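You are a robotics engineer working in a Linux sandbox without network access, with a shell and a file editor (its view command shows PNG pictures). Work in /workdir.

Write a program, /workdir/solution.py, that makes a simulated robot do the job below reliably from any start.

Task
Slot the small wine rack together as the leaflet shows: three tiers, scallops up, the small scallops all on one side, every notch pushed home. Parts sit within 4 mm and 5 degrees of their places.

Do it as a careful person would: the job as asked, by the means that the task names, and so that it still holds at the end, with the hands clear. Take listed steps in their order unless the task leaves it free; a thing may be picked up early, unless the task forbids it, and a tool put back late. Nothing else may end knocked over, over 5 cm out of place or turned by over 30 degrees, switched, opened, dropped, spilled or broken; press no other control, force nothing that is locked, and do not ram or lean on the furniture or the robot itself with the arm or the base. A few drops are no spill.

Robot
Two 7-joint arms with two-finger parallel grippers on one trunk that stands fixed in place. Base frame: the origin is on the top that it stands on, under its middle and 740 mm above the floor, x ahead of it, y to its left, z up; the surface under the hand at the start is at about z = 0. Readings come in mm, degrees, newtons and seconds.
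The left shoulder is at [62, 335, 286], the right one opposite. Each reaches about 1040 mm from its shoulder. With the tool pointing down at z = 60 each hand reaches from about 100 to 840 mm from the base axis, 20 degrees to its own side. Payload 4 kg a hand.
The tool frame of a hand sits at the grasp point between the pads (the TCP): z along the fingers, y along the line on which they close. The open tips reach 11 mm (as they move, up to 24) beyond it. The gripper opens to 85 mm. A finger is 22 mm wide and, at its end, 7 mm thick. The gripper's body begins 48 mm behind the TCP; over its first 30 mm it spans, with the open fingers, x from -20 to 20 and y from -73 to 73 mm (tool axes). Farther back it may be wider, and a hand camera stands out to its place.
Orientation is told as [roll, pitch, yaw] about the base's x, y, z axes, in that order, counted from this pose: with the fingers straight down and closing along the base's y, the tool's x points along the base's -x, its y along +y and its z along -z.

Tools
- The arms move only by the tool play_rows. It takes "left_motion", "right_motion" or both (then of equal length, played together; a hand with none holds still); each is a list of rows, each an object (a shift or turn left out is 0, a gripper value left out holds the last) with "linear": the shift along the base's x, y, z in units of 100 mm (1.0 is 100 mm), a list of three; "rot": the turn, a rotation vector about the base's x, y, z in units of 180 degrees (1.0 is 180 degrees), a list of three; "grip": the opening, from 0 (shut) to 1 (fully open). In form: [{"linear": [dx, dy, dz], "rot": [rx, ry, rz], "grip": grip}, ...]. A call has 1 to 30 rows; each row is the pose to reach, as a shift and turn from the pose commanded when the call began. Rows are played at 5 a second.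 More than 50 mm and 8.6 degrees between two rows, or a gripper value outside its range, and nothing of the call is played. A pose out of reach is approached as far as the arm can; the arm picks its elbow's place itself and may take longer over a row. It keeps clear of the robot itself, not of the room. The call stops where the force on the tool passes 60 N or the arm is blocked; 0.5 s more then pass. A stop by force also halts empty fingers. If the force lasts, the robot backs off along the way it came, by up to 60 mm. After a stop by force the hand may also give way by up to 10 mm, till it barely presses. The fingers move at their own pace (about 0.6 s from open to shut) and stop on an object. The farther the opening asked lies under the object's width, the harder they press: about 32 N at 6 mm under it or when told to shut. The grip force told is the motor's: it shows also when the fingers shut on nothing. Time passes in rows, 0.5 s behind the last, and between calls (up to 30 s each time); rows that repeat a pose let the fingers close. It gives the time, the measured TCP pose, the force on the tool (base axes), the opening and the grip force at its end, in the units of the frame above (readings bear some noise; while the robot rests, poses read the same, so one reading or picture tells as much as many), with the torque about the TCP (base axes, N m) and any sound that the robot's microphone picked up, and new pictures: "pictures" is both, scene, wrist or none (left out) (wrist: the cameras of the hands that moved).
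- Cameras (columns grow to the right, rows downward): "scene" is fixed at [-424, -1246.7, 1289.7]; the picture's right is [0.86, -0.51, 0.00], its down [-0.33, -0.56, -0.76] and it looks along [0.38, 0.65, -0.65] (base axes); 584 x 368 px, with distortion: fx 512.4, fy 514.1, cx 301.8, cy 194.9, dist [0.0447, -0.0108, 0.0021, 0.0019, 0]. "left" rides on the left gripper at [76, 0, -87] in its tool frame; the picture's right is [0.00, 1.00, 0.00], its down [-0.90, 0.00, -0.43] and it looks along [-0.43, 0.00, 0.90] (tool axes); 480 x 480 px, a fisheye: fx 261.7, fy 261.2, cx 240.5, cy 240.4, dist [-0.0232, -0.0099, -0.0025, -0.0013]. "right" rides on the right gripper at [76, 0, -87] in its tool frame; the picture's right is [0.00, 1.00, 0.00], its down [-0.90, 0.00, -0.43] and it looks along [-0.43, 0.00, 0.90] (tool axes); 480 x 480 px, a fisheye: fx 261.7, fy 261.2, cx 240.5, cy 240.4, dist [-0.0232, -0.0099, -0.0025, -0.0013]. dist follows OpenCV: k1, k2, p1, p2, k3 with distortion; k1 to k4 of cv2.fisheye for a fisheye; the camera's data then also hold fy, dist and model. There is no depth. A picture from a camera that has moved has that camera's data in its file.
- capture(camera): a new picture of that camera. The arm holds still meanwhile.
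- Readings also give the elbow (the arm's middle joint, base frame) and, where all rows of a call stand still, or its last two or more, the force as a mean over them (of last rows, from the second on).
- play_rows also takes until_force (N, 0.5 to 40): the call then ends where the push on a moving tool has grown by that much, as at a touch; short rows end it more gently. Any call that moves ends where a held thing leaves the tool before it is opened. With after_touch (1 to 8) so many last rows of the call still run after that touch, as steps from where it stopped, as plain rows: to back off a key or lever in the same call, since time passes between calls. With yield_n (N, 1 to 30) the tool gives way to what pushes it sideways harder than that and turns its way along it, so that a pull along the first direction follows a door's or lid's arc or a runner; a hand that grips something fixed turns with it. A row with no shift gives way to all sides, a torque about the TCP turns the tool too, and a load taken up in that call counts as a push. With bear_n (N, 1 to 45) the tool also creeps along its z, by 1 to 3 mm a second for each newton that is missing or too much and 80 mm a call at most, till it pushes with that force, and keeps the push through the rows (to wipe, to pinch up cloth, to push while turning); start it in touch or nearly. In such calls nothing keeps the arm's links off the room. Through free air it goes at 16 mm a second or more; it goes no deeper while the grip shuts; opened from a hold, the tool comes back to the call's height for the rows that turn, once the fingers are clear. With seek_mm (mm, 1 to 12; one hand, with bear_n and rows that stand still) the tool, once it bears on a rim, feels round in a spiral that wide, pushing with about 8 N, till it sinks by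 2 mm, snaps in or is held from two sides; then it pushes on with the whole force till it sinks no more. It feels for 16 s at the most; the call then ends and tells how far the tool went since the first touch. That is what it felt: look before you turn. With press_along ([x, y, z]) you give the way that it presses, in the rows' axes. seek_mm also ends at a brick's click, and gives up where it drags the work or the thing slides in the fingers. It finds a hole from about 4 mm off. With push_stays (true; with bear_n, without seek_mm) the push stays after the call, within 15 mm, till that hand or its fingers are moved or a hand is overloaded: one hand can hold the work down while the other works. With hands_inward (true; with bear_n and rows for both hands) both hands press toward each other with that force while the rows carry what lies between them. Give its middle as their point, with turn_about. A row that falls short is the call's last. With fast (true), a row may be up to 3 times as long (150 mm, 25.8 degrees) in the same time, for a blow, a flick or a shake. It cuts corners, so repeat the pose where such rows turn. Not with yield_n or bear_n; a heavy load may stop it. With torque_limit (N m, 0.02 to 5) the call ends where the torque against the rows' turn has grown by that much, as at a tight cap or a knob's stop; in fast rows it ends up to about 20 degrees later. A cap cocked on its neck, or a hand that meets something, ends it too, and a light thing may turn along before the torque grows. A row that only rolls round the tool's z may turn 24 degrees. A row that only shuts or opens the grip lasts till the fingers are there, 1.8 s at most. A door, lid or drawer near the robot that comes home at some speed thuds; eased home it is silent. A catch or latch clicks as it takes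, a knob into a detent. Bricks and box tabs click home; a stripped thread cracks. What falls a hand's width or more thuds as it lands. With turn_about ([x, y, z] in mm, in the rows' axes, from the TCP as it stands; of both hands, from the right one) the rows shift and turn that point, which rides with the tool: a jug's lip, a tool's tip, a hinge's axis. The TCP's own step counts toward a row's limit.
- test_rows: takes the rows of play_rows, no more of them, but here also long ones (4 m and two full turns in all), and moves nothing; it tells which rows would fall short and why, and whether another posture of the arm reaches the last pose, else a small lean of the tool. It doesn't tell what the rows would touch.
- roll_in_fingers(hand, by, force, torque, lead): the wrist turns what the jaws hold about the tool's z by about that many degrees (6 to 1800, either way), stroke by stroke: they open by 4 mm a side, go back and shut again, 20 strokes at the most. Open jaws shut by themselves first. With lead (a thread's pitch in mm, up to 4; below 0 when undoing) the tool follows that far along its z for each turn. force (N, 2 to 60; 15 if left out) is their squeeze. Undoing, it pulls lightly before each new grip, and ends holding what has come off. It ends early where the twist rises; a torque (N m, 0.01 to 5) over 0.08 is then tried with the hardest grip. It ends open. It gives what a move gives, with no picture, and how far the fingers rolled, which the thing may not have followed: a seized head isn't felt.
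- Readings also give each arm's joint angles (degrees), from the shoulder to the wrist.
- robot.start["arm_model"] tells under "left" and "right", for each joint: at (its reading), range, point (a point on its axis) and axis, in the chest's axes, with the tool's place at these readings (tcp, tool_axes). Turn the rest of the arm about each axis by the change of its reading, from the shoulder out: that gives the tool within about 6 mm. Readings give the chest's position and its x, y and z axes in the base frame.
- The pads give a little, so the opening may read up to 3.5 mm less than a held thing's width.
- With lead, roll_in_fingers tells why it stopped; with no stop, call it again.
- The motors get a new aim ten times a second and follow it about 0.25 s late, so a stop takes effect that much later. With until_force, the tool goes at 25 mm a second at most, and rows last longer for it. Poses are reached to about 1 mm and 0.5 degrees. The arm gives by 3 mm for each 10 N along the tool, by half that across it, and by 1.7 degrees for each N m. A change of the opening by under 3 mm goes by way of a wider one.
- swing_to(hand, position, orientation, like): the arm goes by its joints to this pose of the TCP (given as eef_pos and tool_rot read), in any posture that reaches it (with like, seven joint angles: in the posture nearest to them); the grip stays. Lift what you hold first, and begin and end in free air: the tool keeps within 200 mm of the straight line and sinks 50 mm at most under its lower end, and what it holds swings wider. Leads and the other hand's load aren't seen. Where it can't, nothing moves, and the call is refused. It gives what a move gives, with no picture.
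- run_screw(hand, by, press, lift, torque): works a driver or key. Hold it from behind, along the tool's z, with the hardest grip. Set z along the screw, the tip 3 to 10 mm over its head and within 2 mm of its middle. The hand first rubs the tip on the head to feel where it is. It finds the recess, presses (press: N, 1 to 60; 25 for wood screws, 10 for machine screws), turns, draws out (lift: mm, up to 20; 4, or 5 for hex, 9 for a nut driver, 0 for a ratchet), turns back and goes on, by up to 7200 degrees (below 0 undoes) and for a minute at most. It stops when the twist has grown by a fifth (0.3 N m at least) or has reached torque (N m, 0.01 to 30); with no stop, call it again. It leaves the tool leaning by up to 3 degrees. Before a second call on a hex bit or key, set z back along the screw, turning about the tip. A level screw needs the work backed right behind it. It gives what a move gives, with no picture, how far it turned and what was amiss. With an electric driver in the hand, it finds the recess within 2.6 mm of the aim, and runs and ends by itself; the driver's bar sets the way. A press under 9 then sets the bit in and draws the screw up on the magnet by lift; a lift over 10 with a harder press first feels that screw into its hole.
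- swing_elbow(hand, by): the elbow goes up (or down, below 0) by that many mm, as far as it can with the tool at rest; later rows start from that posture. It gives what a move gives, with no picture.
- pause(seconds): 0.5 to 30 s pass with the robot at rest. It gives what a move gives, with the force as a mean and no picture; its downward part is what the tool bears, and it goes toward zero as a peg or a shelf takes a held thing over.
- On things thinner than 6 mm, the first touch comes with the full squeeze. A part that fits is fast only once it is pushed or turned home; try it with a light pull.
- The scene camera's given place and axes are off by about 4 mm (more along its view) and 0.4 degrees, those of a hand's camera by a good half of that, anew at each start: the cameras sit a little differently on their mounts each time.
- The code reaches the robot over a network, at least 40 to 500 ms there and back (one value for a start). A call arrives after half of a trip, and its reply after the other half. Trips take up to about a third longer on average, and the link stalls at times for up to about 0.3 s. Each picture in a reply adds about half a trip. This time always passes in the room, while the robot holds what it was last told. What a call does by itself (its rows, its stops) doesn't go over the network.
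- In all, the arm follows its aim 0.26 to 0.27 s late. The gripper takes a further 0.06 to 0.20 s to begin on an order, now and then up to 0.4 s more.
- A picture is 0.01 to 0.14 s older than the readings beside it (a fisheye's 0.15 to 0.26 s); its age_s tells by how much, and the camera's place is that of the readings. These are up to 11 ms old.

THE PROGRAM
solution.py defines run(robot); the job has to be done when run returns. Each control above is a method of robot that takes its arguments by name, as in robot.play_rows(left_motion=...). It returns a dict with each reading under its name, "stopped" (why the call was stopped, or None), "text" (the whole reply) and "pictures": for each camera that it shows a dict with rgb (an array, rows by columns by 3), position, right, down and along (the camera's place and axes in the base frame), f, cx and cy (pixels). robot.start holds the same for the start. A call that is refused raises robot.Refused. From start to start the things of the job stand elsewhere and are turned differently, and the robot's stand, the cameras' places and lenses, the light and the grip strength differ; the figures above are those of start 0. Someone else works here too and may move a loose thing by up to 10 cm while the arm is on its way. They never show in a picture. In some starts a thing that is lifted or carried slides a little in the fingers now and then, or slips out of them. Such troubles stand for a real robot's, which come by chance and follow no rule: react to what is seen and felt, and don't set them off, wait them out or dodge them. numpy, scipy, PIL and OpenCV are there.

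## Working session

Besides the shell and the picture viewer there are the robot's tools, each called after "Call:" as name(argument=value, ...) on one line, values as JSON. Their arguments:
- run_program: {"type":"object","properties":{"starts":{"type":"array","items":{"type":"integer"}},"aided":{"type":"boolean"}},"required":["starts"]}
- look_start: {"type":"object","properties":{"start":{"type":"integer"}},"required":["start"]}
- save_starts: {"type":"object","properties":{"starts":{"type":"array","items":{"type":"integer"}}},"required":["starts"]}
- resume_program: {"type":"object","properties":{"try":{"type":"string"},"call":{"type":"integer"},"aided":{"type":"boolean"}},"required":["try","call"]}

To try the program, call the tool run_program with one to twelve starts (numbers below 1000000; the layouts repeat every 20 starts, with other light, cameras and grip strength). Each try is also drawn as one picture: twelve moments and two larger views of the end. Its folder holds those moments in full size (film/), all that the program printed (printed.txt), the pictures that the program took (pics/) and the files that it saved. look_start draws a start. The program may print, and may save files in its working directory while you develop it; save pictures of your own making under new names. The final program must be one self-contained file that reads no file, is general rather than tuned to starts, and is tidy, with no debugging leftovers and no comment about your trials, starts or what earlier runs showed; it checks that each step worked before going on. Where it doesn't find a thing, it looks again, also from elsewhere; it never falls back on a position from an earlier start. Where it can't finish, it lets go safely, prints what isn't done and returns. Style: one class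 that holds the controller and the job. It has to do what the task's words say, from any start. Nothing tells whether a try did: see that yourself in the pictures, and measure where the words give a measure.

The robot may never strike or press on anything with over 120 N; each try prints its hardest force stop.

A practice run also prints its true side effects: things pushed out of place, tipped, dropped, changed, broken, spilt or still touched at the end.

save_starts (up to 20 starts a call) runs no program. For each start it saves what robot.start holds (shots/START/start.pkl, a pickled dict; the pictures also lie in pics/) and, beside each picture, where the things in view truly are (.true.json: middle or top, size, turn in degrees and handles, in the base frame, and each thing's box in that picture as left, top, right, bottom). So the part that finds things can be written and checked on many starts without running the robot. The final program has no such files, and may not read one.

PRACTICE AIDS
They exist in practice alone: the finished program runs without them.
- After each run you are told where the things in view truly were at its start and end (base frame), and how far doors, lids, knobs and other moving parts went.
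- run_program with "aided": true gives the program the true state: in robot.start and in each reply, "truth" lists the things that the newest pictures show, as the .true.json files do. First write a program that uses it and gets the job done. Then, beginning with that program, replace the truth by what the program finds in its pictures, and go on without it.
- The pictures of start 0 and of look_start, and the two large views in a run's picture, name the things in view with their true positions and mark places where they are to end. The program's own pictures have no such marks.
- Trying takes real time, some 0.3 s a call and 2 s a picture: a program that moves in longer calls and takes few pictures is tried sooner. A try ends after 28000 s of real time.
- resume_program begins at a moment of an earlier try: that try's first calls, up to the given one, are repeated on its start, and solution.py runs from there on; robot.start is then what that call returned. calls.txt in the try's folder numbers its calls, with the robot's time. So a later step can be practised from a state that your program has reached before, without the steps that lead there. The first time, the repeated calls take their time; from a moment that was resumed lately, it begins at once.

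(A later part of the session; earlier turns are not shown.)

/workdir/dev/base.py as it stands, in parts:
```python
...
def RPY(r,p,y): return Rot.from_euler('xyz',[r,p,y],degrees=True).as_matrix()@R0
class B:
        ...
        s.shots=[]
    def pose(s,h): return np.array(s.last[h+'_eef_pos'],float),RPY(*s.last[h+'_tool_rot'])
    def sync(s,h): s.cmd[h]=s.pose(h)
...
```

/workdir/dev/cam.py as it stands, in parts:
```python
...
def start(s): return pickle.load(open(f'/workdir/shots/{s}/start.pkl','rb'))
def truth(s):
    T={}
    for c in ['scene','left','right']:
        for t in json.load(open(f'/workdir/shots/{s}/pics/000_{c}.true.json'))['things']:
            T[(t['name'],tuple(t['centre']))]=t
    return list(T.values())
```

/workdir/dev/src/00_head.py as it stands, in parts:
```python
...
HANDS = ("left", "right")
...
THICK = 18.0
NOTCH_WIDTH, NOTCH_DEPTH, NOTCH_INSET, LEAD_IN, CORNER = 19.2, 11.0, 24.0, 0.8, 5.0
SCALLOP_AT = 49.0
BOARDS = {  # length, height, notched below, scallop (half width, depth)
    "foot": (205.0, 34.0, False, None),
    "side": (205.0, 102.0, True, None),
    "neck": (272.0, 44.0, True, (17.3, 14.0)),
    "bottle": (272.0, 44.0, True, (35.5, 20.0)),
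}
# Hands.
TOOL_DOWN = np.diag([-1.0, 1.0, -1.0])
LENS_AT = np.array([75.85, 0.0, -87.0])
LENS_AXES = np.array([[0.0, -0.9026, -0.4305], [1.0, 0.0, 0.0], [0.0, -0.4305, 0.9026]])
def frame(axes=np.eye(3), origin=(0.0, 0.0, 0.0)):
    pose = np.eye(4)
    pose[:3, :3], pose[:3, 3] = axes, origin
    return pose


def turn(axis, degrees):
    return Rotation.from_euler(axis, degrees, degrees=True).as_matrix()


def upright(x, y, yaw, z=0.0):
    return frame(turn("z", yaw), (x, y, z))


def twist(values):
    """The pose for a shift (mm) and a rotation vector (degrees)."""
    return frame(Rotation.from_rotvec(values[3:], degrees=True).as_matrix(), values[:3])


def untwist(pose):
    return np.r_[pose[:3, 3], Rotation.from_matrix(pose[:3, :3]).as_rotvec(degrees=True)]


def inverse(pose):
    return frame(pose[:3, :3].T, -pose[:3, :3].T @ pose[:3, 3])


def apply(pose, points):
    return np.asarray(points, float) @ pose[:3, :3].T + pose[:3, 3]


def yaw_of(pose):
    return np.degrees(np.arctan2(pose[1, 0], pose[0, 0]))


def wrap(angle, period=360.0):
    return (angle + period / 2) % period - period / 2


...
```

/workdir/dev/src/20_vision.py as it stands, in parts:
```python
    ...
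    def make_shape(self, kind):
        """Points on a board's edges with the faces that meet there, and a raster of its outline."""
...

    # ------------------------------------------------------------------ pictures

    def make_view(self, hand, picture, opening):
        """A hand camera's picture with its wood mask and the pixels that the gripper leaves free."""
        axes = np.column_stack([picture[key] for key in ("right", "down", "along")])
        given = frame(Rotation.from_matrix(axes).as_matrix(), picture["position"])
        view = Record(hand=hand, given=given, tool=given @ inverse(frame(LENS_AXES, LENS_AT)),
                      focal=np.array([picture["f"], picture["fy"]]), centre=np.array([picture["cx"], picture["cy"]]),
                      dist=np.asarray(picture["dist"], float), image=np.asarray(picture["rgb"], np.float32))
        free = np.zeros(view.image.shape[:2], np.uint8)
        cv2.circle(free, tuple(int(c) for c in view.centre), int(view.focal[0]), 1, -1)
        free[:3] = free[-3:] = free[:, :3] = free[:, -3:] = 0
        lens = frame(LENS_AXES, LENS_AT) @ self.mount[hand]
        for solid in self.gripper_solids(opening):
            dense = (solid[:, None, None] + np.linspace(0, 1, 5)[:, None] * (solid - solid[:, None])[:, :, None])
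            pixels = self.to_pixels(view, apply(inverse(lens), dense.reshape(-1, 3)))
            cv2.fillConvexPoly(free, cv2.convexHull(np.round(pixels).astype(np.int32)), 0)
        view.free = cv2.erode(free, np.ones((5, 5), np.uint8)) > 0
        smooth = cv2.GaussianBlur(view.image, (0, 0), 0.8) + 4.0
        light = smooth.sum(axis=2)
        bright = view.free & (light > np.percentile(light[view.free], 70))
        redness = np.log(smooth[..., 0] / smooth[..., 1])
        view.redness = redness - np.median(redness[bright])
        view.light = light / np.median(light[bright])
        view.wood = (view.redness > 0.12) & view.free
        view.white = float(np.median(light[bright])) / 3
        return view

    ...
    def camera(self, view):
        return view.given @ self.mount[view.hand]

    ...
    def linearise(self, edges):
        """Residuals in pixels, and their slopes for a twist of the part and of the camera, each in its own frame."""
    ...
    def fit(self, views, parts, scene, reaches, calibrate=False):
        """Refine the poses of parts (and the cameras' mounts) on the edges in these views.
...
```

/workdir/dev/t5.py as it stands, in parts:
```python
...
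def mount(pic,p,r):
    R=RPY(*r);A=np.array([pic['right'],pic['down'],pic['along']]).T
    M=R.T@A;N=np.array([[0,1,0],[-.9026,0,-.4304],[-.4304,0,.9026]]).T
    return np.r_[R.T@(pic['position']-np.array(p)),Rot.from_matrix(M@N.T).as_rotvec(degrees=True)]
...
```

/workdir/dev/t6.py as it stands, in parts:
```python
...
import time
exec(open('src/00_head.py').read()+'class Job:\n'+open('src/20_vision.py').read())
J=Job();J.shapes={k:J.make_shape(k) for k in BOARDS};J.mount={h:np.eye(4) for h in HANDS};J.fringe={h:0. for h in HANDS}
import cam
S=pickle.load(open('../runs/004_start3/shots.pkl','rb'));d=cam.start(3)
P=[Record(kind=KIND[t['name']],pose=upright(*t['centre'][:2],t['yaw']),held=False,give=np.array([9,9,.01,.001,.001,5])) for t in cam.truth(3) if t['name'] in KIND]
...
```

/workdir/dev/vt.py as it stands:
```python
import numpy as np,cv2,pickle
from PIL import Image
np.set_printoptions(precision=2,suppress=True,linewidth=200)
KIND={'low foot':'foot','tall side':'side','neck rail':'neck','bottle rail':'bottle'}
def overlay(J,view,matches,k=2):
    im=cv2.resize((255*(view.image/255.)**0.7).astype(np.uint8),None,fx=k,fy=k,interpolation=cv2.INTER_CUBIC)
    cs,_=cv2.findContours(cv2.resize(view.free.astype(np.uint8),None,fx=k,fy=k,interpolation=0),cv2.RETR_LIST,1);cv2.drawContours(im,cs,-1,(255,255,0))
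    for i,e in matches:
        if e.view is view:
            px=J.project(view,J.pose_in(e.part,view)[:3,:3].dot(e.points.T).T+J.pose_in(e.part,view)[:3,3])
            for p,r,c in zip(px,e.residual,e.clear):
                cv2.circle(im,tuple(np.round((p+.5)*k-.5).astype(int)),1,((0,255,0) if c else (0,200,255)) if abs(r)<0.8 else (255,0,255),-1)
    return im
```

View /workdir/view/a.png

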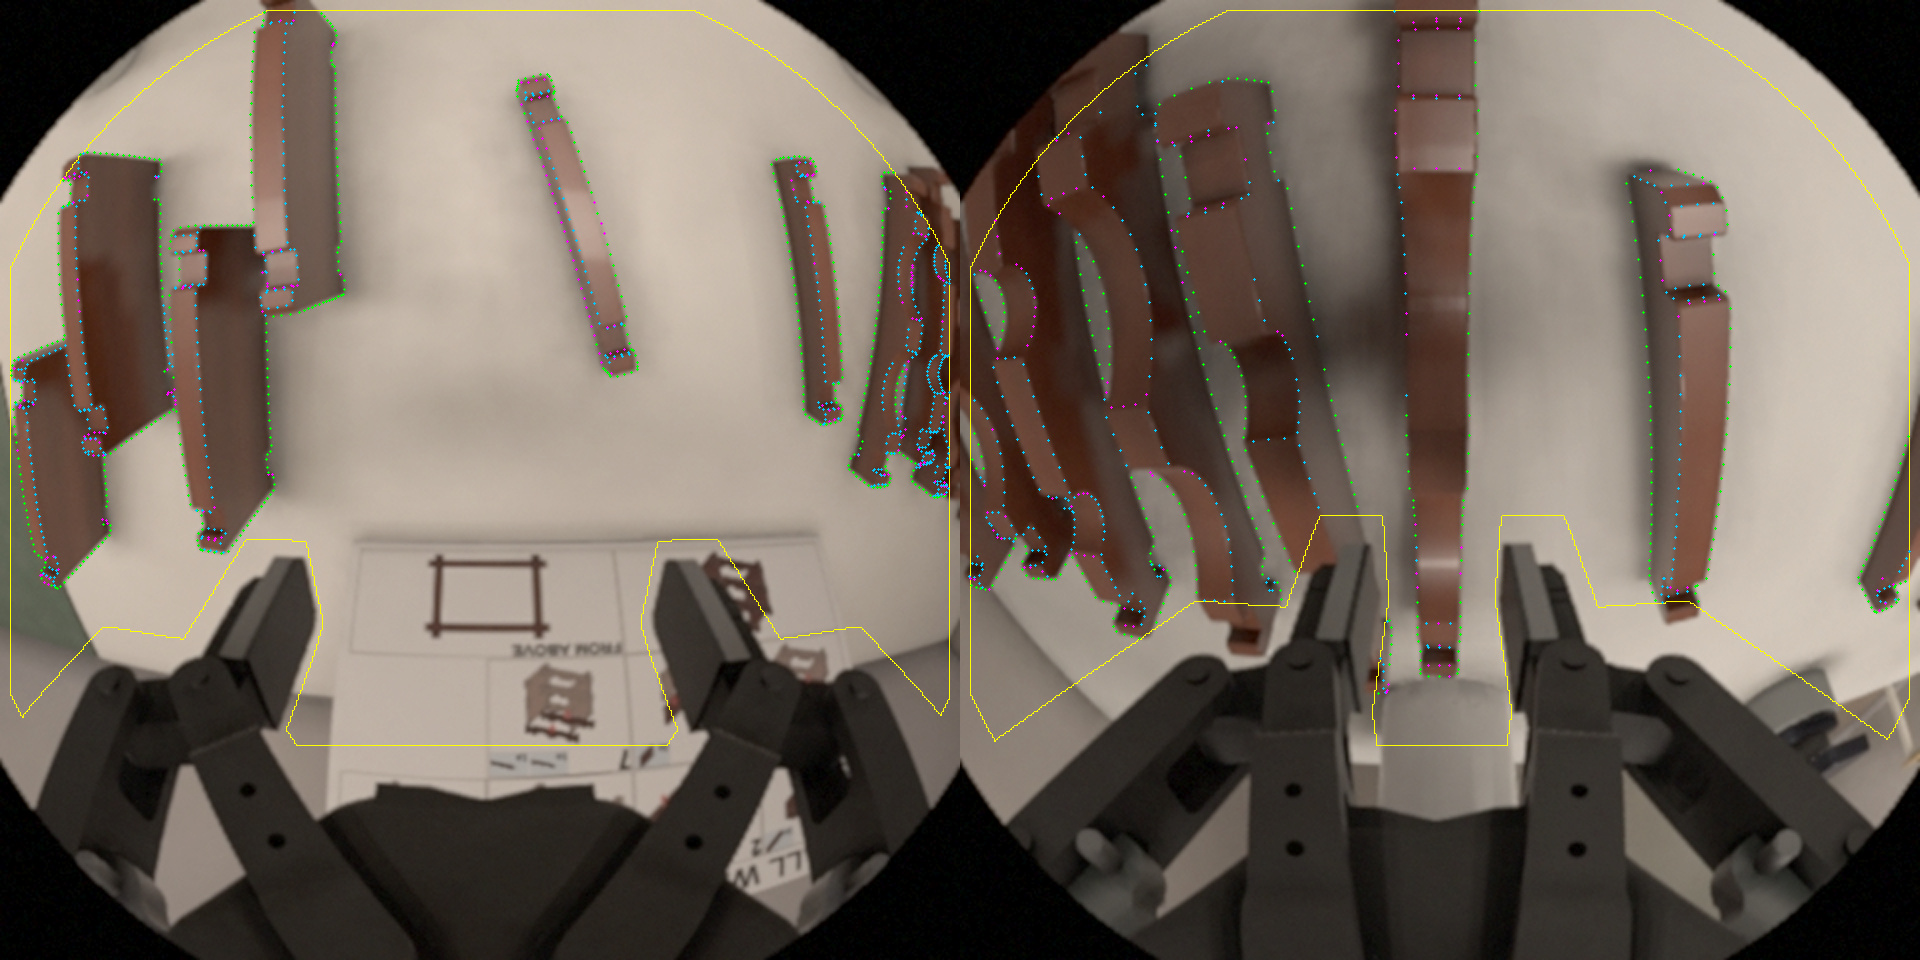

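```bash
cd /workdir/dev; cat > t7.py <<'E'
from vt import *
exec(open('src/00_head.py').read()+'class Job:\n'+open('src/20_vision.py').read())
J=Job();J.shapes={k:J.make_shape(k) for k in BOARDS};J.mount={h:np.eye(4) for h in HANDS};J.fringe={h:0. for h in HANDS}
import cam
from base import RPY
S=pickle.load(open('../runs/004_start3/shots.pkl','rb'));d=cam.start(3)
P=[Record(kind=KIND[t['name']],pose=upright(*t['centre'][:2],t['yaw']),held=False,give=np.array([9,9,.01,.001,.001,5])) for t in cam.truth(3) if t['name'] in KIND]
P0=[p.pose.copy() for p in P]
V=[J.make_view(h,d['pictures'][h],85) for h in HANDS]+[J.make_view(S[i]['cam'],S[i],32) for i in(0,6,12,18)]
RD=[(d[h+'_eef_pos'],d[h+'_tool_rot']) for h in HANDS]+[([281.2,56.0,94.8],[0.1,-0.1,-162.0]),([227.1,-113.0,161.7],[0.0,0.1,-178.0]),([320.5,335.0,104.6],[-0.1,-15.2,180.0]),([297.8,384.2,104.5],[0.0,-15.1,-175.0])]
for v,(p,r) in zip(V,RD): v.tool=frame(RPY(*r),p);v.given=v.tool@frame(LENS_AXES,LENS_AT)
M=J.fit(V,P,P,(5,3,2,2,1.5),calibrate=True)
for h in HANDS: print(h,untwist(J.mount[h]),J.fringe[h])
print(np.array([np.r_[(p.pose[:3,3]-q[:3,3])[:2],yaw_of(p.pose)-yaw_of(q)] for p,q in zip(P,P0)]).T)
for v in V:
    r=np.concatenate([e.residual[e.clear] for i,e in M if e.view is v]);print(len(r),np.median(r).round(2),(np.median(abs(r))*1.48).round(2),end=' | ')
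print()
# shape fit from side views
from scipy.optimize import least_squares
E=[e for i,e in M]
ims=[]
for kind,idx,sg in(('foot',(2,3,4,5),1),('side',(8,9,10,11),1),('bottle',(14,15,16,17),-1),('neck',(20,21,22,23),-1)):
    for i in idx:
        v=J.make_view(S[i]['cam'],S[i],85 if sg>0 else 32)
        p=Record(kind=kind,pose=upright(410,-sg*30,0,330-BOARDS[kind][1]-2.3-1),held=False,give=np.array([5,5,5,2,2,2.]))
        v.free[:,:]&=v.light>0.13
        m=J.fit([v],[p],[p],(8,5,3,2,2));E+=[e for i,e in m];print(kind,round(p.match,2),end=' ')
names=['THICK','NW','ND','NI','CORNER','SA','hf','hs','hr','nw','nd','bw','bd','fl','fr']
x0=np.array([THICK,NOTCH_WIDTH,NOTCH_DEPTH,NOTCH_INSET,CORNER,SCALLOP_AT,34,102,44,17.3,14,35.5,20,-.5,-.5])
def shapes(x):
    global THICK,NOTCH_WIDTH,NOTCH_DEPTH,NOTCH_INSET,CORNER,SCALLOP_AT
    THICK,NOTCH_WIDTH,NOTCH_DEPTH,NOTCH_INSET,CORNER,SCALLOP_AT=x[:6]
    BOARDS.update(foot=(205.,x[6],False,None),side=(205.,x[7],True,None),neck=(272.,x[8],True,tuple(x[9:11])),bottle=(272.,x[8],True,tuple(x[11:13])))
    return {k:J.make_shape(k).points for k in BOARDS}
b=shapes(x0);D={k:[] for k in b}
for j in range(13):
    x=x0.copy();x[j]-=1e-5;s=shapes(x)
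    for k in b: D[k].append((b[k]-s[k])/1e-5)
shapes(x0)
parts=[]
for e in E:
    if not any(e.part is q for q in parts): parts.append(e.part)
n=15+6*len(parts)+12;rows=[];rs=[];ws=[]
for e in E:
    J.fringe={h:0. for h in HANDS}
    r,a,c=J.linearise(e);k=e.part.kind
    ix=np.linalg.norm(e.points[:,None]-b[k][None],axis=2).argmin(1)
    A=np.zeros((len(r),n));A[:,:13]=np.einsum('jnk,nk->nj',np.array(D[k])[:,ix],a[:,:3]);hi=HANDS.index(e.view.hand);A[:,13+hi]=e.clear
    pi=[q is e.part for q in parts].index(True);A[:,15+6*pi:21+6*pi]=a;A[:,n-12+6*hi:n-6+6*hi]=c[:,:6]
    rows.append(A);rs.append(r);ws.append(e.weight)
A=np.vstack(rows);r=np.concatenate(rs);w=np.concatenate(ws);z=np.zeros(n)
pr=np.r_[np.ones(15)*.1,np.concatenate([q.give for q in parts])**-2.,np.tile([.25,.25,.25,16,16,16],2)]
for it in range(15):
    W=w/(1+((r-A@z)/0.6)**2)**2*4;N=A.T@(A*W[:,None])+np.diag(pr);z=np.linalg.solve(N,A.T@(W*r))
x0[13:]=0
print();print(*[f'{a}={v:.2f}±{s:.2f}' for a,v,s in zip(names,x0+z[:15],np.sqrt(np.diag(np.linalg.inv(N))))])
E
python3 t7.py
```

```text
left [ 1.35 -1.37  1.58  0.28  0.04  0.14] -0.4659788415350201
right [-0.34  0.42 -0.63 -0.11 -0.26 -0.29] -0.5091756343590278
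[[ 0.03 -0.5   0.73 -0.36 -0.51  0.06 -0.53  0.15 -0.53 -0.82 -0.08  0.4 ]
 [-0.15 -0.16  0.14 -0.13 -0.02  0.27 -0.18  0.38 -0.09  0.2  -0.28 -0.38]
 [ 0.27 -0.2  -0.27 -0.14  0.15  0.12 -0.27 -0.55 -0.49 -0.76 -0.5  -0.41]]
706 0.14 0.35 | 567 0.04 0.16 | 155 -0.1 0.29 | 309 0.02 0.27 | 399 0.01 0.29 | 449 -0.06 0.31 | 
foot 0.8 foot 0.73 foot 0.62 foot 0.68 side 0.64 side 0.67 side 0.7 side 0.81 bottle 0.62 bottle 0.59 bottle 0.65 bottle 0.67 neck 0.68 neck 0.59 neck 0.68 neck 0.63 
THICK=17.98±0.05 NW=19.41±0.07 ND=11.05±0.05 NI=24.03±0.04 CORNER=4.92±0.07 SA=48.06±0.05 hf=33.48±0.07 hs=101.54±0.10 hr=43.44±0.06 nw=16.86±0.07 nd=13.97±0.07 bw=35.80±0.11 bd=20.05±0.07 fl=-0.36±0.03 fr=-0.42±0.03
```

```bash
cd /workdir/dev; python3 - <<'E'
t=open('src/00_head.py').read()
t=t.replace("19.2, 11.0, 24.0, 0.8, 5.0","19.4, 11.0, 24.0, 0.7, 5.0").replace("SCALLOP_AT = 49.0","SCALLOP_AT = 48.0")
t=t.replace("205.0, 34.0","205.0, 33.6").replace("205.0, 102.0","205.0, 101.6").replace("272.0, 44.0, True, (17.3","272.0, 43.6, True, (16.7").replace("272.0, 44.0, True, (35.5","272.0, 43.6, True, (35.8")
t=t.replace('''TOOL_DOWN = ''','''SHOULDERS = {"left": np.array([60.0, 330.0, 286.0]), "right": np.array([60.0, -330.0, 286.0])}
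UPPER_ARM, FOREARM, WRIST_TO_TCP, FULL_OPENING = 421.0, 314.5, 309.5, 85.0
TOOL_DOWN = ''')
open('src/00_head.py','w').write(t)
t=open('src/20_vision.py').read()
a=t.index("    def make_view");b=t.index("        free = np.zeros")
t=t[:a]+'''    def make_view(self, hand, picture):
        """A hand camera's picture with its wood mask and the pixels that the gripper leaves free."""
        view = Record(hand=hand, tool=self.tool(hand), image=np.asarray(picture["rgb"], np.float32),
                      focal=np.array([picture["f"], picture["fy"]]), centre=np.array([picture["cx"], picture["cy"]]),
                      dist=np.asarray(picture["dist"], float))
        opening = self.opening(hand)
'''+t[b:]
t=t.replace("return view.given @ self.mount[view.hand]","return view.tool @ frame(LENS_AXES, LENS_AT) @ self.mount[view.hand]")
open('src/20_vision.py','w').write(t)
E
cat > src/10_motion.py <<'E'
    # ------------------------------------------------------------------ readings and plain moves

    def tool(self, hand):
        return frame(turn("xyz", self.state[hand + "_tool_rot"]) @ TOOL_DOWN, self.state[hand + "_eef_pos"])

    def opening(self, hand):
        return float(self.state[hand + "_grip_width"])

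    def play(self, paths, opening=None, rest=0, **options):
        """Play a list of tool poses for each hand named, then rest; tell why it stopped, if it did."""
        count = max(len(path) for path in paths.values()) + rest
        paths = {hand: list(path) + [path[-1]] * (count - len(path)) for hand, path in paths.items()}
        origins = {hand: self.tool(hand) for hand in paths}
        pictures = options.pop("pictures", None)
        done = 0
        while done < count:
            size = min(30, count - done)
            for path in paths.values():
                turns = [np.linalg.norm(untwist(inverse(a) @ b)[3:])
                         for a, b in zip(path[done:done + size], path[done + 1:done + size])]
                size = min(size, 1 + int((np.cumsum(turns) < 150).sum()))
            motions = {}
            for hand, path in paths.items():
                rows = []
                for pose in path[done:done + size]:
                    spin = Rotation.from_matrix(pose[:3, :3] @ origins[hand][:3, :3].T).as_rotvec(degrees=True)
                    rows.append({"linear": ((pose - origins[hand])[:3, 3] / 100).tolist(), "rot": (spin / 180).tolist()})
                    if opening is not None:
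                        rows[-1]["grip"] = float(np.clip(opening / FULL_OPENING, 0, 1))
                motions[hand + "_motion"] = rows
                origins[hand] = path[done + size - 1]
            done += size
            if pictures and done == count:
                options["pictures"] = pictures
            self.state = self.robot.play_rows(**motions, **options)
            if self.state["stopped"]:
                return self.state["stopped"]
        return None

    @staticmethod
    def paced(poses, step=46.0, degrees=8.0):
        """Rows along a list of nearby poses, starting and ending gently."""
        moves = np.array([untwist(inverse(a) @ b) for a, b in zip(poses, poses[1:])])
        cost = np.maximum(np.linalg.norm(moves[:, :3], axis=1) / step, np.linalg.norm(moves[:, 3:], axis=1) / degrees)
        marks = np.r_[0, np.cumsum(cost + 1e-9)]
        speeds = [1.0]
        while sum(speeds) < marks[-1] or (len(speeds) == 1 and marks[-1] > 0.3):
            count = len(speeds) + 1
            speeds = [min(1.0, 0.5 * (i + 1), 0.2 + 0.4 * (count - 1 - i)) for i in range(count)]
        rows = []
        for mark in np.cumsum(speeds) / sum(speeds) * marks[-1]:
            i = min(np.searchsorted(marks, mark) - 1, len(moves) - 1)
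            rows.append(poses[i] @ twist(moves[i] * (mark - marks[i]) / (marks[i + 1] - marks[i])))
        return rows

    def move(self, hand, goal, step=46.0, **options):
        """A short straight move."""
        return self.play({hand: self.paced([self.tool(hand), goal], step)}, **options)

    def set_fingers(self, hand, opening):
        self.play({hand: [self.tool(hand)]}, opening=opening, rest=1)

    def look(self, hand):
        """The picture that came with the last move, or else a new one."""
        pictures = self.state.get("pictures") or {}
        picture = pictures.pop(hand, None) or self.robot.capture(camera=hand)["pictures"][hand]
        return self.make_view(hand, picture)

    # ------------------------------------------------------------------ what the arms can reach

    @staticmethod
    def wrist_from_shoulder(hand, pose):
        return pose[:3, 3] - WRIST_TO_TCP * pose[:3, 2] - SHOULDERS[hand]

    @staticmethod
    def heading(pose):
        """The tool's yaw, told by the line on which the fingers close."""
        return np.degrees(np.arctan2(-pose[0, 1], pose[1, 1]))

    def bearing(self, hand, pose):
        offset = self.wrist_from_shoulder(hand, pose)
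        return np.degrees(np.arctan2(offset[1], offset[0]))

    def winding(self, hand, pose):
        """How far the last wrist joint is wound at this pose: its travel runs from about 0 to 360 degrees."""
        return (self.bearing(hand, pose) - self.heading(pose)) % 360

    def route(self, hand, goal, height):
        """Tool poses up to this height, across with the wrist wound the way it can go, and down to the goal."""
        start = self.tool(hand)
        last_joint = self.state[hand + "_joint angles"][6]
        wound = 180 + (last_joint if hand == "left" else -last_joint)
        wound += wrap(self.winding(hand, start) - wound)
        yaws = np.array([self.bearing(hand, start) - wound, self.bearing(hand, goal) - self.winding(hand, goal)])
        leans = [turn("z", -yaw) @ pose[:3, :3] for yaw, pose in zip(yaws, (start, goal))]
        lean = Rotation.from_matrix(leans[0].T @ leans[1]).as_rotvec()
        span = np.linalg.norm((goal - start)[:2, 3])
        across = []
        for share in np.linspace(0, 1, 2 + int(max(span / 25, abs(yaws[1] - yaws[0]) / 10))):
            axes = turn("z", yaws @ (1 - share, share)) @ leans[0] @ Rotation.from_rotvec(lean * share).as_matrix()
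            pose = frame(axes, np.r_[(start + share * (goal - start))[:2, 3], height])
            offset = self.wrist_from_shoulder(hand, pose)
            radius, least = np.hypot(*offset[:2]), np.sqrt(max(258.0 ** 2 - offset[2] ** 2, 150.0 ** 2))
            if radius < least and 0 < share < 1:
                pose[:2, 3] += offset[:2] * (least / radius - 1)
            across.append(pose)
        return [start] + across + [goal]

E
cat > e3.py <<'E'
    def __init__(self, robot):
        self.robot=robot; self.state=dict(robot.start); self.state['pictures']=dict(robot.start['pictures'])
        self.shapes={k:self.make_shape(k) for k in BOARDS};self.mount={h:np.eye(4) for h in HANDS};self.fringe={h:-.4 for h in HANDS}
    def show(self,h,tag):
        r=self.state
        print(tag,r['time'],r[h+'_eef_pos'],r[h+'_tool_rot'],'F',r[h+'_ft_force'],'M',r[h+'_moment'],'w',r[h+'_grip_width'],(r['stopped'] or '')[:60],[l for l in r['text'].split('\n') if 'sound' in l or 'heard' in l or 'click' in l],{k:v for k,v in r.items() if 'mean' in k or 'sound' in k})
    def work(self):
        import pickle
        np.set_printoptions(precision=2,suppress=True,linewidth=200)
        KIND={'low foot':'foot','tall side':'side','neck rail':'neck','bottle rail':'bottle'}
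        STAND=np.array([9,9,.01,.001,.001,5])
        P=[Record(kind=KIND[t['name']],pose=upright(*t['centre'][:2],t['yaw']),held=False,give=STAND) for t in self.robot.start['truth'] if t['name'] in KIND]
        V=[self.look(h) for h in HANDS]
        T=lambda x,y,z,yaw,tilt=0:frame(turn('z',yaw)@TOOL_DOWN@turn('y',-tilt),(x,y,z))
        for a,b in(((300,420,300,-90),(300,-60,300,-90)),((255,540,300,-180),(255,-160,300,-180)),((255,400,300,-180),(255,-280,300,-180)),((255,260,300,-180),(255,-400,300,-180))):
            self.play({h:self.paced(self.route(h,T(*g),300)) for h,g in zip(HANDS,(a,b))},rest=2,pictures='wrist'); V+=[self.look(h) for h in HANDS];self.show('left','survey')
        self.fit(V,P,P,(5,3,2,2),calibrate=True)
        for h in HANDS: print(h,untwist(self.mount[h]),self.fringe[h])
        keep=list(V)
        near=lambda k,y:min((p for p in P if p.kind==k),key=lambda p:abs(p.pose[1,3]-y))
        cx,cy=310,90
        def lifted(X,d): return frame(X[:3,:3],X[:3,3]+(0,0,d))
        def settle(h,G):
            for i in range(3):
                e=untwist(inverse(G)@self.tool(h));print('   err',e)
                if max(abs(e[:2]))<0.2 and abs(e[5])<0.08: break
                self.move(h,G,rest=1)
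        def do(h,p,tilt,X,yaw,sup):
            H=self.shapes[p.kind].height
            if np.cos(np.radians(yaw_of(p.pose)))<0: p.pose=p.pose@frame(turn('z',180))
            grasp=frame(turn('z',-180)@TOOL_DOWN@turn('y',-tilt),(0,0,H+1))
            self.play({h:self.paced(self.route(h,lifted(p.pose@grasp,60),max(H+61,self.tool(h)[2,3])))},opening=28,rest=2,pictures='wrist')
            v=self.look(h);keep.append(v);old=p.pose.copy();p.give=STAND;self.fit([v],[p],P,(5,3,2));print(p.kind,'refit',untwist(inverse(old)@p.pose),p.match)
            self.move(h,lifted(p.pose@grasp,28));self.move(h,p.pose@grasp,step=12);self.set_fingers(h,0);self.show(h,'shut')
            p.pose=inverse(self.tool(h))@p.pose;p.held=True;print('  in hand',untwist(p.pose@grasp))
            G=X@inverse(p.pose);dz=22 if sup else 0
            self.play({h:self.paced(self.route(h,lifted(G,dz+60),max(H+140,G[2,3]+dz+60)))},rest=2,pictures='wrist');vs=[self.look(h)]
            self.move(h,lifted(G,dz+12),rest=2,pictures='wrist');vs.append(self.look(h));keep.extend(vs)
            p.give=np.array([2,1,1,.3,1,1.])
            for v in vs+[vs]:
                old=[q.pose.copy() for q in [p]+sup]
                self.fit(v if isinstance(v,list) else [v],[p]+sup,P,(3,2,2))
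                for q,o in zip([p]+sup,old):
                    print('  fit',q.kind,untwist(inverse(o)@q.pose),round(q.match,2),q.expected,q.spread)
                    if not isinstance(v,list) or q is p: q.pose=o
            if sup:
                ends=[]
                for q in sup:
                    a=self.shapes[q.kind].length/2-24;c=apply(q.pose,[(a,0,0),(-a,0,0)]);ends.append(c[np.linalg.norm((c-X[:3,3])[:,:2],axis=1).argmin()])
                d=ends[0]-ends[1];d*=np.sign(d@X[:3,0]);m=(ends[0]+ends[1])/2;print('  span',np.linalg.norm(d[:2]))
                X=upright(m[0],m[1],np.degrees(np.arctan2(d[1],d[0])),X[2,3])
            G=X@inverse(p.pose)
            self.move(h,lifted(G,dz+3),step=6,rest=1);settle(h,lifted(G,dz+3))
            self.move(h,lifted(G,-4),step=5,until_force=6);self.show(h,'down');print('   left',untwist(inverse(G)@self.tool(h)))
            if sup:
                for f in(12,25):
                    self.play({h:[self.tool(h)]},rest=6,bear_n=f);self.show(h,'bear');print('   left',untwist(inverse(G)@self.tool(h)))
                self.move(h,lifted(self.tool(h),3),step=6,rest=2);self.show(h,'ease');print('   left',untwist(inverse(G)@self.tool(h)))
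            p.pose=X.copy();p.held=False;p.give=np.array([9,9,.5,.3,.3,5])
            self.set_fingers(h,28);self.move(h,lifted(G,70),rest=2,pictures='wrist');v=self.look(h);keep.append(v)
            self.fit([v],[p],P,(3,2,2));print('  placed',untwist(inverse(X)@p.pose),p.match)
            p.give=STAND
        f1,f2,n,b,s1,s2=near('foot',56),near('foot',240),near('neck',383),near('bottle',335),near('side',-113),near('side',-173)
        self.play({'left':self.paced(self.route('left',T(255,480,300,-180),300))})
        do('right',f1,0,upright(cx+112,cy-20,90),0,[])
        do('right',f2,0,upright(cx-112,cy-20,90),0,[])
        self.play({'right':self.paced(self.route('right',T(255,-400,300,-180),300))})
        do('left',b,15,upright(cx,cy-20-78.5,0,11.6),0,[f1,f2])
        do('left',n,15,upright(cx,cy-20+78.5,0,11.6),0,[f1,f2])
        self.play({'left':self.paced(self.route('left',T(255,480,300,-180),300))})
        do('right',s1,0,upright(cx+112,cy-20,90,33.6),0,[b,n])
        for v in keep: v.image=v.image.astype(np.uint8); del v.redness,v.light,v.wood
        pickle.dump((keep,P,self.mount),open('views.pkl','wb'))
def run(robot): Job(robot).work()
E
(cat src/00_head.py; echo 'class Job:'; cat src/10_motion.py src/20_vision.py e3.py) > ../solution.py; python3 -c "import sys;sys.path.insert(0,'..');import solution"
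```

```text
(no output)
```

Call:
run_program(starts=[3], aided=true)

```text
start 3: the program ran to its end; ended at 182 s after 81 calls; force stops 0; side effects: none; picture: runs/005_start3/film.png
truly, at the start (base frame, mm): low foot middle [306.0, 240.0, 17.0], turned -165.0 degrees; low foot middle [281.0, 56.0, 17.0], turned 18.0 degrees; neck rail middle [357.0, 611.0, 22.0], turned -5.0 degrees; bottle rail middle [320.0, 335.0, 22.0], turned 0.0 degrees; tall side middle [227.0, -113.0, 51.0], turned 2.0 degrees; tall side middle [375.0, -173.0, 51.0], turned -5.0 degrees; neck rail middle [298.0, 383.0, 22.0], turned 5.0 degrees; bottle rail middle [330.0, 433.0, 22.0], turned 2.0 degrees; tall side middle [304.0, -261.0, 51.0], turned -1.0 degrees; tall side middle [430.0, -358.0, 51.0], turned -15.0 degrees; neck rail middle [336.0, 485.0, 22.0], turned -5.0 degrees; bottle rail middle [378.0, 549.0, 22.0], turned 4.0 degrees; leaflet middle [619.0, 100.0, 133.0], turned -90.0 degrees
truly, at the end (base frame, mm): low foot middle [198.0, 70.0, 17.0], turned -90.0 degrees; low foot middle [422.0, 67.0, 17.0], turned 90.0 degrees; neck rail middle [357.0, 611.0, 22.0], turned -5.0 degrees; bottle rail middle [309.0, -9.0, 34.0], turned -1.0 degrees; tall side middle [422.0, 68.0, 85.0], turned 89.0 degrees; tall side middle [375.0, -173.0, 51.0], turned -5.0 degrees; neck rail middle [310.0, 147.0, 34.0], turned -1.0 degrees; bottle rail middle [330.0, 433.0, 22.0], turned 2.0 degrees; tall side middle [304.0, -261.0, 51.0], turned -1.0 degrees; neck rail middle [336.0, 485.0, 22.0], turned -5.0 degrees; bottle rail middle [378.0, 549.0, 22.0], turned 4.0 degrees; leaflet middle [619.0, 100.0, 133.0], turned -90.0 degrees
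.2, -14.8, 179.4] F [1.6, 1.7, 16.7] M [-0.02, 0.02, 0.06] w 17.9  [] {'left_mean force': [2.38, 2.04, 17.76], 'right_mean force': [0.11, -0.11, 0.4]}
   left [0.24 1.21 1.07 0.11 0.   0.05]
  placed [-0.33 -0.99 -0.17  0.03  0.06 -0.21] 0.7534246575342466
side refit [-0.4  -0.63  0.    0.    0.   -0.01] 0.7115384615384616
shut 156.9 [226.5, -113.2, 103.2] [0.0, 0.2, -177.8] F [0.3, -0.1, 0.2] M [-0.04, -0.31, 0.0] w 18.3  [] {'left_mean force': [0.04, 0.01, 0.22], 'right_mean force': [-0.09, 0.25, 0.3]}
  in hand [-0.02  0.29  0.6  -0.   -0.2   0.06]
  fit side [ 0.24 -0.16 -0.1   0.04 -0.13 -0.01] 0.66 61 [0.77 0.46 0.64 0.25 0.5  0.11]
  fit bottle [-0.15 -0.18  0.    0.    0.   -0.24] 0.93 135 [0.3  0.12 0.01 0.   0.   0.11]
  fit neck [1.16 0.01 0.   0.   0.   0.09] 0.91 130 [0.26 0.08 0.01 0.   0.   0.07]
  fit side [ 0.35 -0.15 -0.21  0.07 -0.2   0.03] 0.72 61 [0.68 0.45 0.55 0.25 0.45 0.07]
  fit bottle [-0.71 -0.36  0.    0.    0.   -0.21] 0.89 128 [0.29 0.13 0.01 0.   0.   0.11]
  fit neck [1.06 0.03 0.   0.   0.   0.1 ] 0.83 133 [0.22 0.07 0.01 0.   0.   0.06]
  fit side [ 0.49 -0.12 -0.29  0.08 -0.29  0.02] 0.7 122 [0.6  0.42 0.49 0.24 0.39 0.06]
  fit bottle [-0.44 -0.26  0.    0.    0.   -0.23] 0.91 262 [0.21 0.09 0.01 0.   0.   0.08]
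  fit neck [1.09 0.02 0.   0.   0.   0.1 ] 0.87 263 [0.17 0.05 0.01 0.   0.   0.04]
  span 156.41699036736216
   err [-0.58 -0.01  0.3   0.1  -0.1   0.25]
   err [ 0.42 -0.02 -0.2   0.1  -0.1  -0.25]
   err [-0.07  0.19 -0.5  -0.4  -0.    0.25]
down 171.8 [420.9, 67.6, 147.2] [-0.1, 0.2, -90.7] F [-0.2, -0.3, -2.3] M [-0.03, 0.0, -0.01] w 18.3 stopped in row 5 (right hand): the force on the tool changed [] {}
   left [  0.05  -0.52 -10.4    0.1    0.     0.05]
bear 174.1 [421.6, 67.6, 137.0] [0.0, 0.6, -90.7] F [-1.2, -2.9, 8.6] M [0.06, 0.08, 0.05] w 18.3  [] {'left_mean force': [0.08, -0.02, -0.09], 'right_mean force': [-0.61, -2.1, 5.68]}
   left [ 0.03  0.18 -0.2  -0.    0.4   0.05]
bear 176.4 [422.2, 67.7, 136.9] [0.1, 0.5, -90.7] F [-3.6, -6.2, 22.1] M [-0.13, 0.21, 0.02] w 18.3  [] {'left_mean force': [-0.02, 0.09, -0.22], 'right_mean force': [-3.13, -5.84, 21.18]}
   left [ 0.13  0.78 -0.1  -0.1   0.3   0.05]
ease 178.1 [422.0, 67.8, 136.9] [0.2, 0.5, -90.7] F [-1.3, -3.9, 19.0] M [-0.1, 0.14, 0.01] w 18.3  [] {'left_mean force': [-0.06, 0.05, -0.02], 'right_mean force': [-1.63, -4.52, 18.18]}
   left [ 0.23  0.58 -0.1  -0.2   0.3   0.05]
  placed [ 0.31 -0.61  0.23 -0.01 -0.02 -0.11] 0.7596153846153846
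```

```bash
cd /workdir; cat runs/005_start3/printed.txt | cut -c1-200
```

```text
survey 4.0 [300.0, 420.7, 299.8] [0.2, 0.0, -90.1] F [-0.3, 0.3, 0.1] M [-0.01, 0.01, 0.0] w 85.2  [] {'left_mean force': [0.16, 0.24, 0.03], 'right_mean force': [-0.32, -0.01, -0.14]}
survey 8.3 [254.9, 538.9, 299.9] [-0.2, -0.1, -179.8] F [0.9, -0.6, -0.3] M [0.0, -0.02, 0.02] w 85.2  [] {'left_mean force': [0.37, 0.04, -0.13], 'right_mean force': [0.04, -0.02, -0.15]}
survey 11.0 [255.4, 400.0, 300.6] [0.1, 0.1, 179.8] F [0.0, 0.3, 0.4] M [0.0, -0.01, -0.05] w 85.2  [] {'left_mean force': [-0.12, -0.16, 0.34], 'right_mean force': [0.13, -0.13, 0.02]}
survey 13.6 [254.9, 260.0, 299.4] [-0.1, 0.1, -179.7] F [0.1, 0.7, -0.2] M [0.0, 0.01, 0.01] w 85.2  [] {'left_mean force': [-0.1, 0.06, -0.18], 'right_mean force': [-0.08, -0.07, -0.02]}
left [ 0.93 -0.98  2.17  0.34  0.13  0.14] -0.3339192581730657
right [ 0.43  0.49 -0.78 -0.15 -0.34 -0.29] -0.4117205870625898
foot refit [-0.59 -0.62  0.   -0.    0.   -0.1 ] 0.7281553398058253
shut 27.3 [280.1, 55.2, 35.5] [0.4, 0.0, -162.4] F [-0.7, -0.4, 2.0] M [-0.11, 0.13, 0.04] w 18.1  [] {'left_mean force': [-0.16, -0.24, 0.26], 'right_mean force': [-0.1, -0.34, 0.1]}
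  in hand [ 0.57  0.13  0.9   0.4   0.   -0.03]
  fit foot [-0.13 -0.52 -0.05  0.07 -0.31 -0.07] 0.78 60 [0.19 0.16 0.53 0.26 0.43 0.06]
  fit foot [-0.14 -0.53  0.09  0.05 -0.41 -0.08] 0.75 60 [0.19 0.17 0.52 0.27 0.43 0.06]
  fit foot [-0.12 -0.51 -0.02  0.09 -0.42 -0.07] 0.77 120 [0.15 0.15 0.42 0.24 0.33 0.04]
   err [-0.73 -0.47  0.3  -0.   -0.1  -0.03]
   err [ 0.77  0.03  0.3  -0.1  -0.4  -0.03]
   err [-0.43  0.34 -0.7   0.1   0.1  -0.03]
down 41.7 [422.2, 69.4, 35.4] [0.3, 0.1, -90.0] F [0.3, 0.7, -0.4] M [-0.06, 0.04, 0.02] w 18.1 stopped in row 4 (right hand): the force on the tool changed [] {}
   left [-0.03  0.33  0.1   0.1   0.1  -0.03]
  placed [-0.04 -0.43  0.44  0.03  0.05 -0.08] 0.780952380952381
foot refit [-0.51 -0.64  0.    0.    0.   -0.1 ] 0.7475728155339806
shut 54.3 [305.6, 239.6, 34.5] [-0.1, 0.1, -164.9] F [-0.3, 0.2, -0.9] M [0.02, -0.06, -0.01] w 18.2  [] {'left_mean force': [-0.05, -0.11, 0.0], 'right_mean force': [0.12, -0.06, 0.01]}
  in hand [ 0.42  0.35 -0.1  -0.1  -0.1  -0.1 ]
  fit foot [-0.06 -0.18 -0.37  0.04 -0.2  -0.06] 0.82 61 [0.19 0.16 0.53 0.26 0.42 0.06]
  fit foot [-0.05 -0.19 -0.33  0.05 -0.31 -0.06] 0.77 61 [0.18 0.16 0.51 0.26 0.42 0.06]
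  fit foot [-0.02 -0.16 -0.49  0.07 -0.38 -0.07] 0.78 122 [0.14 0.14 0.41 0.23 0.32 0.04]
   err [-0.18 -0.55 -0.2  -0.    0.1   0.1 ]
   err [ 0.12  0.35 -0.   -0.1  -0.4   0.1 ]
   err [-0.28 -0.55  0.4   0.    0.1  -0.4 ]
down 68.4 [197.9, 70.6, 34.5] [-0.1, 0.2, -90.2] F [0.3, 0.3, 0.4] M [0.06, 0.02, -0.01] w 18.2 stopped in row 4 (right hand): the force on the tool changed [] {}
   left [ 1.02  0.25  0.   -0.    0.1   0.1 ]
  placed [ 0.82 -0.26  0.53  0.02  0.12 -0.29] 0.6666666666666666
bottle refit [-1.03 -0.37  0.   -0.    0.   -0.07] 0.7132352941176471
shut 85.7 [319.8, 334.5, 44.8] [0.0, -14.9, 179.9] F [-0.6, 0.4, -0.2] M [-0.01, -0.09, 0.02] w 18.0  [] {'left_mean force': [0.16, 0.11, 0.61], 'right_mean force': [0.08, 0.09, 0.08]}
  in hand [-0.63 -0.34  0.37  0.01 -0.1   0.05]
  fit bottle [-0.24 -0.39 -0.08  0.09  0.24  0.02] 0.81 70 [0.33 0.11 0.33 0.21 0.25 0.05]
  fit foot [ 0.26  0.86 -0.   -0.    0.    0.04] 1.0 48 [0.19 0.07 0.01 0.   0.   0.09]
  fit foot [-0.07  0.19 -0.    0.    0.    0.09] 0.88 83 [0.27 0.22 0.01 0.   0.   0.23]
  fit bottle [ 0.19 -0.41  0.24  0.01  0.23  0.01] 0.78 69 [0.33 0.11 0.33 0.2  0.24 0.05]
  fit foot [ 0.05  0.76 -0.    0.   -0.   -0.04] 0.97 37 [0.12 0.1  0.01 0.   0.   0.11]
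  fit foot [-0.36  0.3  -0.    0.   -0.    0.  ] 0.84 58 [0.3  0.29 0.01 0.   0.   0.28]
  fit bottle [-0.13 -0.4   0.06  0.07  0.23  0.02] 0.8 140 [0.25 0.09 0.24 0.17 0.17 0.04]
  fit foot [ 0.09  0.84 -0.    0.    0.    0.03] 1.0 85 [0.11 0.06 0.01 0.   0.   0.06]
  fit foot [-0.22  0.23 -0.    0.    0.    0.06] 0.86 140 [0.2  0.17 0.01 0.   0.   0.18]
  span 223.8133819701573
   err [-0.08  0.38 -0.6   0.   -0.1   0.01]
   err [-0.17 -0.52 -0.16  0.   -0.1   0.01]
   err [-0.19 -0.52  0.15 -0.02  0.4  -0.47]
down 100.4 [310.3, -8.9, 56.5] [0.0, -14.9, 179.9] F [0.1, 0.6, 1.3] M [0.0, -0.01, 0.01] w 18.0 stopped in row 8 (left hand): the force on the tool changed  [] {}
   left [-0.04  0.38 -0.09  0.   -0.    0.01]
bear 102.7 [310.2, -9.0, 56.5] [0.1, -14.9, 179.8] F [0.5, 0.2, 13.6] M [0.07, 0.11, -0.04] w 18.0  [] {'left_mean force': [0.23, 1.29, 10.33], 'right_mean force': [-0.21, 0.07, -0.1]}
   left [-0.14  0.48 -0.07 -0.07 -0.    0.11]
bear 105.0 [310.3, -9.3, 53.3] [0.1, -14.9, 179.9] F [1.2, 4.8, 22.6] M [0.11, 0.15, 0.0] w 18.0  [] {'left_mean force': [0.97, 4.26, 21.85], 'right_mean force': [-0.14, -0.16, -0.11]}
   left [ 0.78  0.78  3.   -0.1  -0.    0.01]
ease 106.7 [310.1, -9.6, 53.3] [0.1, -14.9, 179.9] F [2.3, 2.6, 17.2] M [0.07, 0.22, 0.03] w 18.0  [] {'left_mean force': [2.38, 2.88, 16.77], 'right_mean force': [0.15, 0.18, -0.03]}
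   left [ 0.59  1.08  3.05 -0.1  -0.    0.01]
  placed [-0.43 -1.21 -0.18  0.03 -0.01 -0.15] 0.7878787878787878
neck refit [-0.83 -0.36 -0.    0.   -0.   -0.02] 0.7152777777777778
shut 119.9 [297.5, 382.9, 45.2] [-0.1, -14.8, -175.3] F [1.3, -0.6, 3.2] M [-0.06, 0.21, 0.11] w 17.9  [] {'left_mean force': [0.05, -0.22, 0.4], 'right_mean force': [0.08, 0.04, -0.14]}
  in hand [-0.16  0.13  0.66 -0.12 -0.2  -0.07]
  fit neck [-0.4   0.04 -0.32 -0.01  0.01 -0.06] 0.83 76 [0.25 0.14 0.24 0.21 0.18 0.04]
  fit foot [-1.83  0.17  0.   -0.   -0.   -0.21] 0.85 40 [0.3  0.1  0.01 0.   0.   0.17]
  fit foot [-0.11 -0.11 -0.    0.   -0.   -0.14] 0.8 51 [1.16 0.25 0.01 0.   0.   0.37]
  fit neck [-0.37  0.04 -0.31 -0.01 -0.02 -0.07] 0.86 76 [0.27 0.14 0.22 0.2  0.16 0.03]
  fit foot [-1.59  0.08 -0.    0.    0.   -0.02] 0.94 35 [0.13 0.13 0.01 0.   0.   0.14]
  fit foot [-0.55  0.21 -0.    0.   -0.    0.2 ] 0.92 24 [1.37 0.27 0.01 0.   0.   0.39]
  fit neck [-0.36  0.04 -0.33 -0.01 -0.01 -0.07] 0.82 152 [0.19 0.11 0.16 0.16 0.12 0.03]
  fit foot [-1.61  0.15 -0.    0.    0.   -0.12] 0.89 76 [0.13 0.08 0.01 0.   0.   0.1 ]
  fit foot [-0.29  0.07 -0.    0.   -0.    0.06] 0.84 74 [0.95 0.18 0.01 0.   0.   0.27]
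  span 223.50259324044308
   err [-0.37 -1.09 -0.   -0.24  0.1  -0.14]
   err [ 0.1   0.31  0.18  0.24 -0.1  -0.24]
   err [-0.22  0.41 -0.67 -0.11  0.1   0.34]
down 134.1 [310.5, 147.2, 56.8] [-0.4, -15.0, 179.4] F [-0.1, 0.6, 0.1] M [-0.01, 0.0, 0.12] w 17.9 stopped in row 8 (left hand): the force on the tool changed  [] {}
   left [ 0.25  0.81 -0.07  0.31 -0.2   0.05]
bear 136.3 [310.5, 147.3, 56.7] [-0.2, -14.9, 179.4] F [1.5, 1.4, 10.9] M [-0.02, 0.02, 0.09] w 17.9  [] {'left_mean force': [0.73, 0.61, 10.66], 'right_mean force': [-0.11, 0.09, -0.1]}
   left [ 0.27  0.71  0.03  0.11 -0.1   0.05]
bear 138.6 [310.4, 146.9, 55.7] [-0.2, -14.8, 179.4] F [1.8, 2.2, 23.2] M [0.02, 0.11, 0.02] w 17.9  [] {'left_mean force': [1.36, 2.45, 22.47], 'right_mean force': [0.04, 0.07, -0.01]}
   left [0.44 1.11 1.02 0.11 0.   0.05]
ease 140.3 [310.2, 146.8, 55.7] [-0.2, -14.8, 179.4] F [1.6, 1.7, 16.7] M [-0.02, 0.02, 0.06] w 17.9  [] {'left_mean force': [2.38, 2.04, 17.76], 'right_mean force': [0.11, -0.11, 0.4]}
   left [0.24 1.21 1.07 0.11 0.   0.05]
  placed [-0.33 -0.99 -0.17  0.03  0.06 -0.21] 0.7534246575342466
side refit [-0.4  -0.63  0.    0.    0.   -0.01] 0.7115384615384616
shut 156.9 [226.5, -113.2, 103.2] [0.0, 0.2, -177.8] F [0.3, -0.1, 0.2] M [-0.04, -0.31, 0.0] w 18.3  [] {'left_mean force': [0.04, 0.01, 0.22], 'right_mean force': [-0.09, 0.25, 0.3]}
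  in hand [-0.02  0.29  0.6  -0.   -0.2   0.06]
  fit side [ 0.24 -0.16 -0.1   0.04 -0.13 -0.01] 0.66 61 [0.77 0.46 0.64 0.25 0.5  0.11]
  fit bottle [-0.15 -0.18  0.    0.    0.   -0.24] 0.93 135 [0.3  0.12 0.01 0.   0.   0.11]
  fit neck [1.16 0.01 0.   0.   0.   0.09] 0.91 130 [0.26 0.08 0.01 0.   0.   0.07]
  fit side [ 0.35 -0.15 -0.21  0.07 -0.2   0.03] 0.72 61 [0.68 0.45 0.55 0.25 0.45 0.07]
  fit bottle [-0.71 -0.36  0.    0.    0.   -0.21] 0.89 128 [0.29 0.13 0.01 0.   0.   0.11]
  fit neck [1.06 0.03 0.   0.   0.   0.1 ] 0.83 133 [0.22 0.07 0.01 0.   0.   0.06]
  fit side [ 0.49 -0.12 -0.29  0.08 -0.29  0.02] 0.7 122 [0.6  0.42 0.49 0.24 0.39 0.06]
  fit bottle [-0.44 -0.26  0.    0.    0.   -0.23] 0.91 262 [0.21 0.09 0.01 0.   0.   0.08]
  fit neck [1.09 0.02 0.   0.   0.   0.1 ] 0.87 263 [0.17 0.05 0.01 0.   0.   0.04]
  span 156.41699036736216
   err [-0.58 -0.01  0.3   0.1  -0.1   0.25]
   err [ 0.42 -0.02 -0.2   0.1  -0.1  -0.25]
   err [-0.07  0.19 -0.5  -0.4  -0.    0.25]
down 171.8 [420.9, 67.6, 147.2] [-0.1, 0.2, -90.7] F [-0.2, -0.3, -2.3] M [-0.03, 0.0, -0.01] w 18.3 stopped in row 5 (right hand): the force on the tool changed [] {}
   left [  0.05  -0.52 -10.4    0.1    0.     0.05]
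bear 174.1 [421.6, 67.6, 137.0] [0.0, 0.6, -90.7] F [-1.2, -2.9, 8.6] M [0.06, 0.08, 0.05] w 18.3  [] {'left_mean force': [0.08, -0.02, -0.09], 'right_mean force': [-0.61, -2.1, 5.68]}
   left [ 0.03  0.18 -0.2  -0.    0.4   0.05]
bear 176.4 [422.2, 67.7, 136.9] [0.1, 0.5, -90.7] F [-3.6, -6.2, 22.1] M [-0.13, 0.21, 0.02] w 18.3  [] {'left_mean force': [-0.02, 0.09, -0.22], 'right_mean force': [-3.13, -5.84, 21.18]}
   left [ 0.13  0.78 -0.1  -0.1   0.3   0.05]
ease 178.1 [422.0, 67.8, 136.9] [0.2, 0.5, -90.7] F [-1.3, -3.9, 19.0] M [-0.1, 0.14, 0.01] w 18.3  [] {'left_mean force': [-0.06, 0.05, -0.02], 'right_mean force': [-1.63, -4.52, 18.18]}
   left [ 0.23  0.58 -0.1  -0.2   0.3   0.05]
  placed [ 0.31 -0.61  0.23 -0.01 -0.02 -0.11] 0.7596153846153846
```

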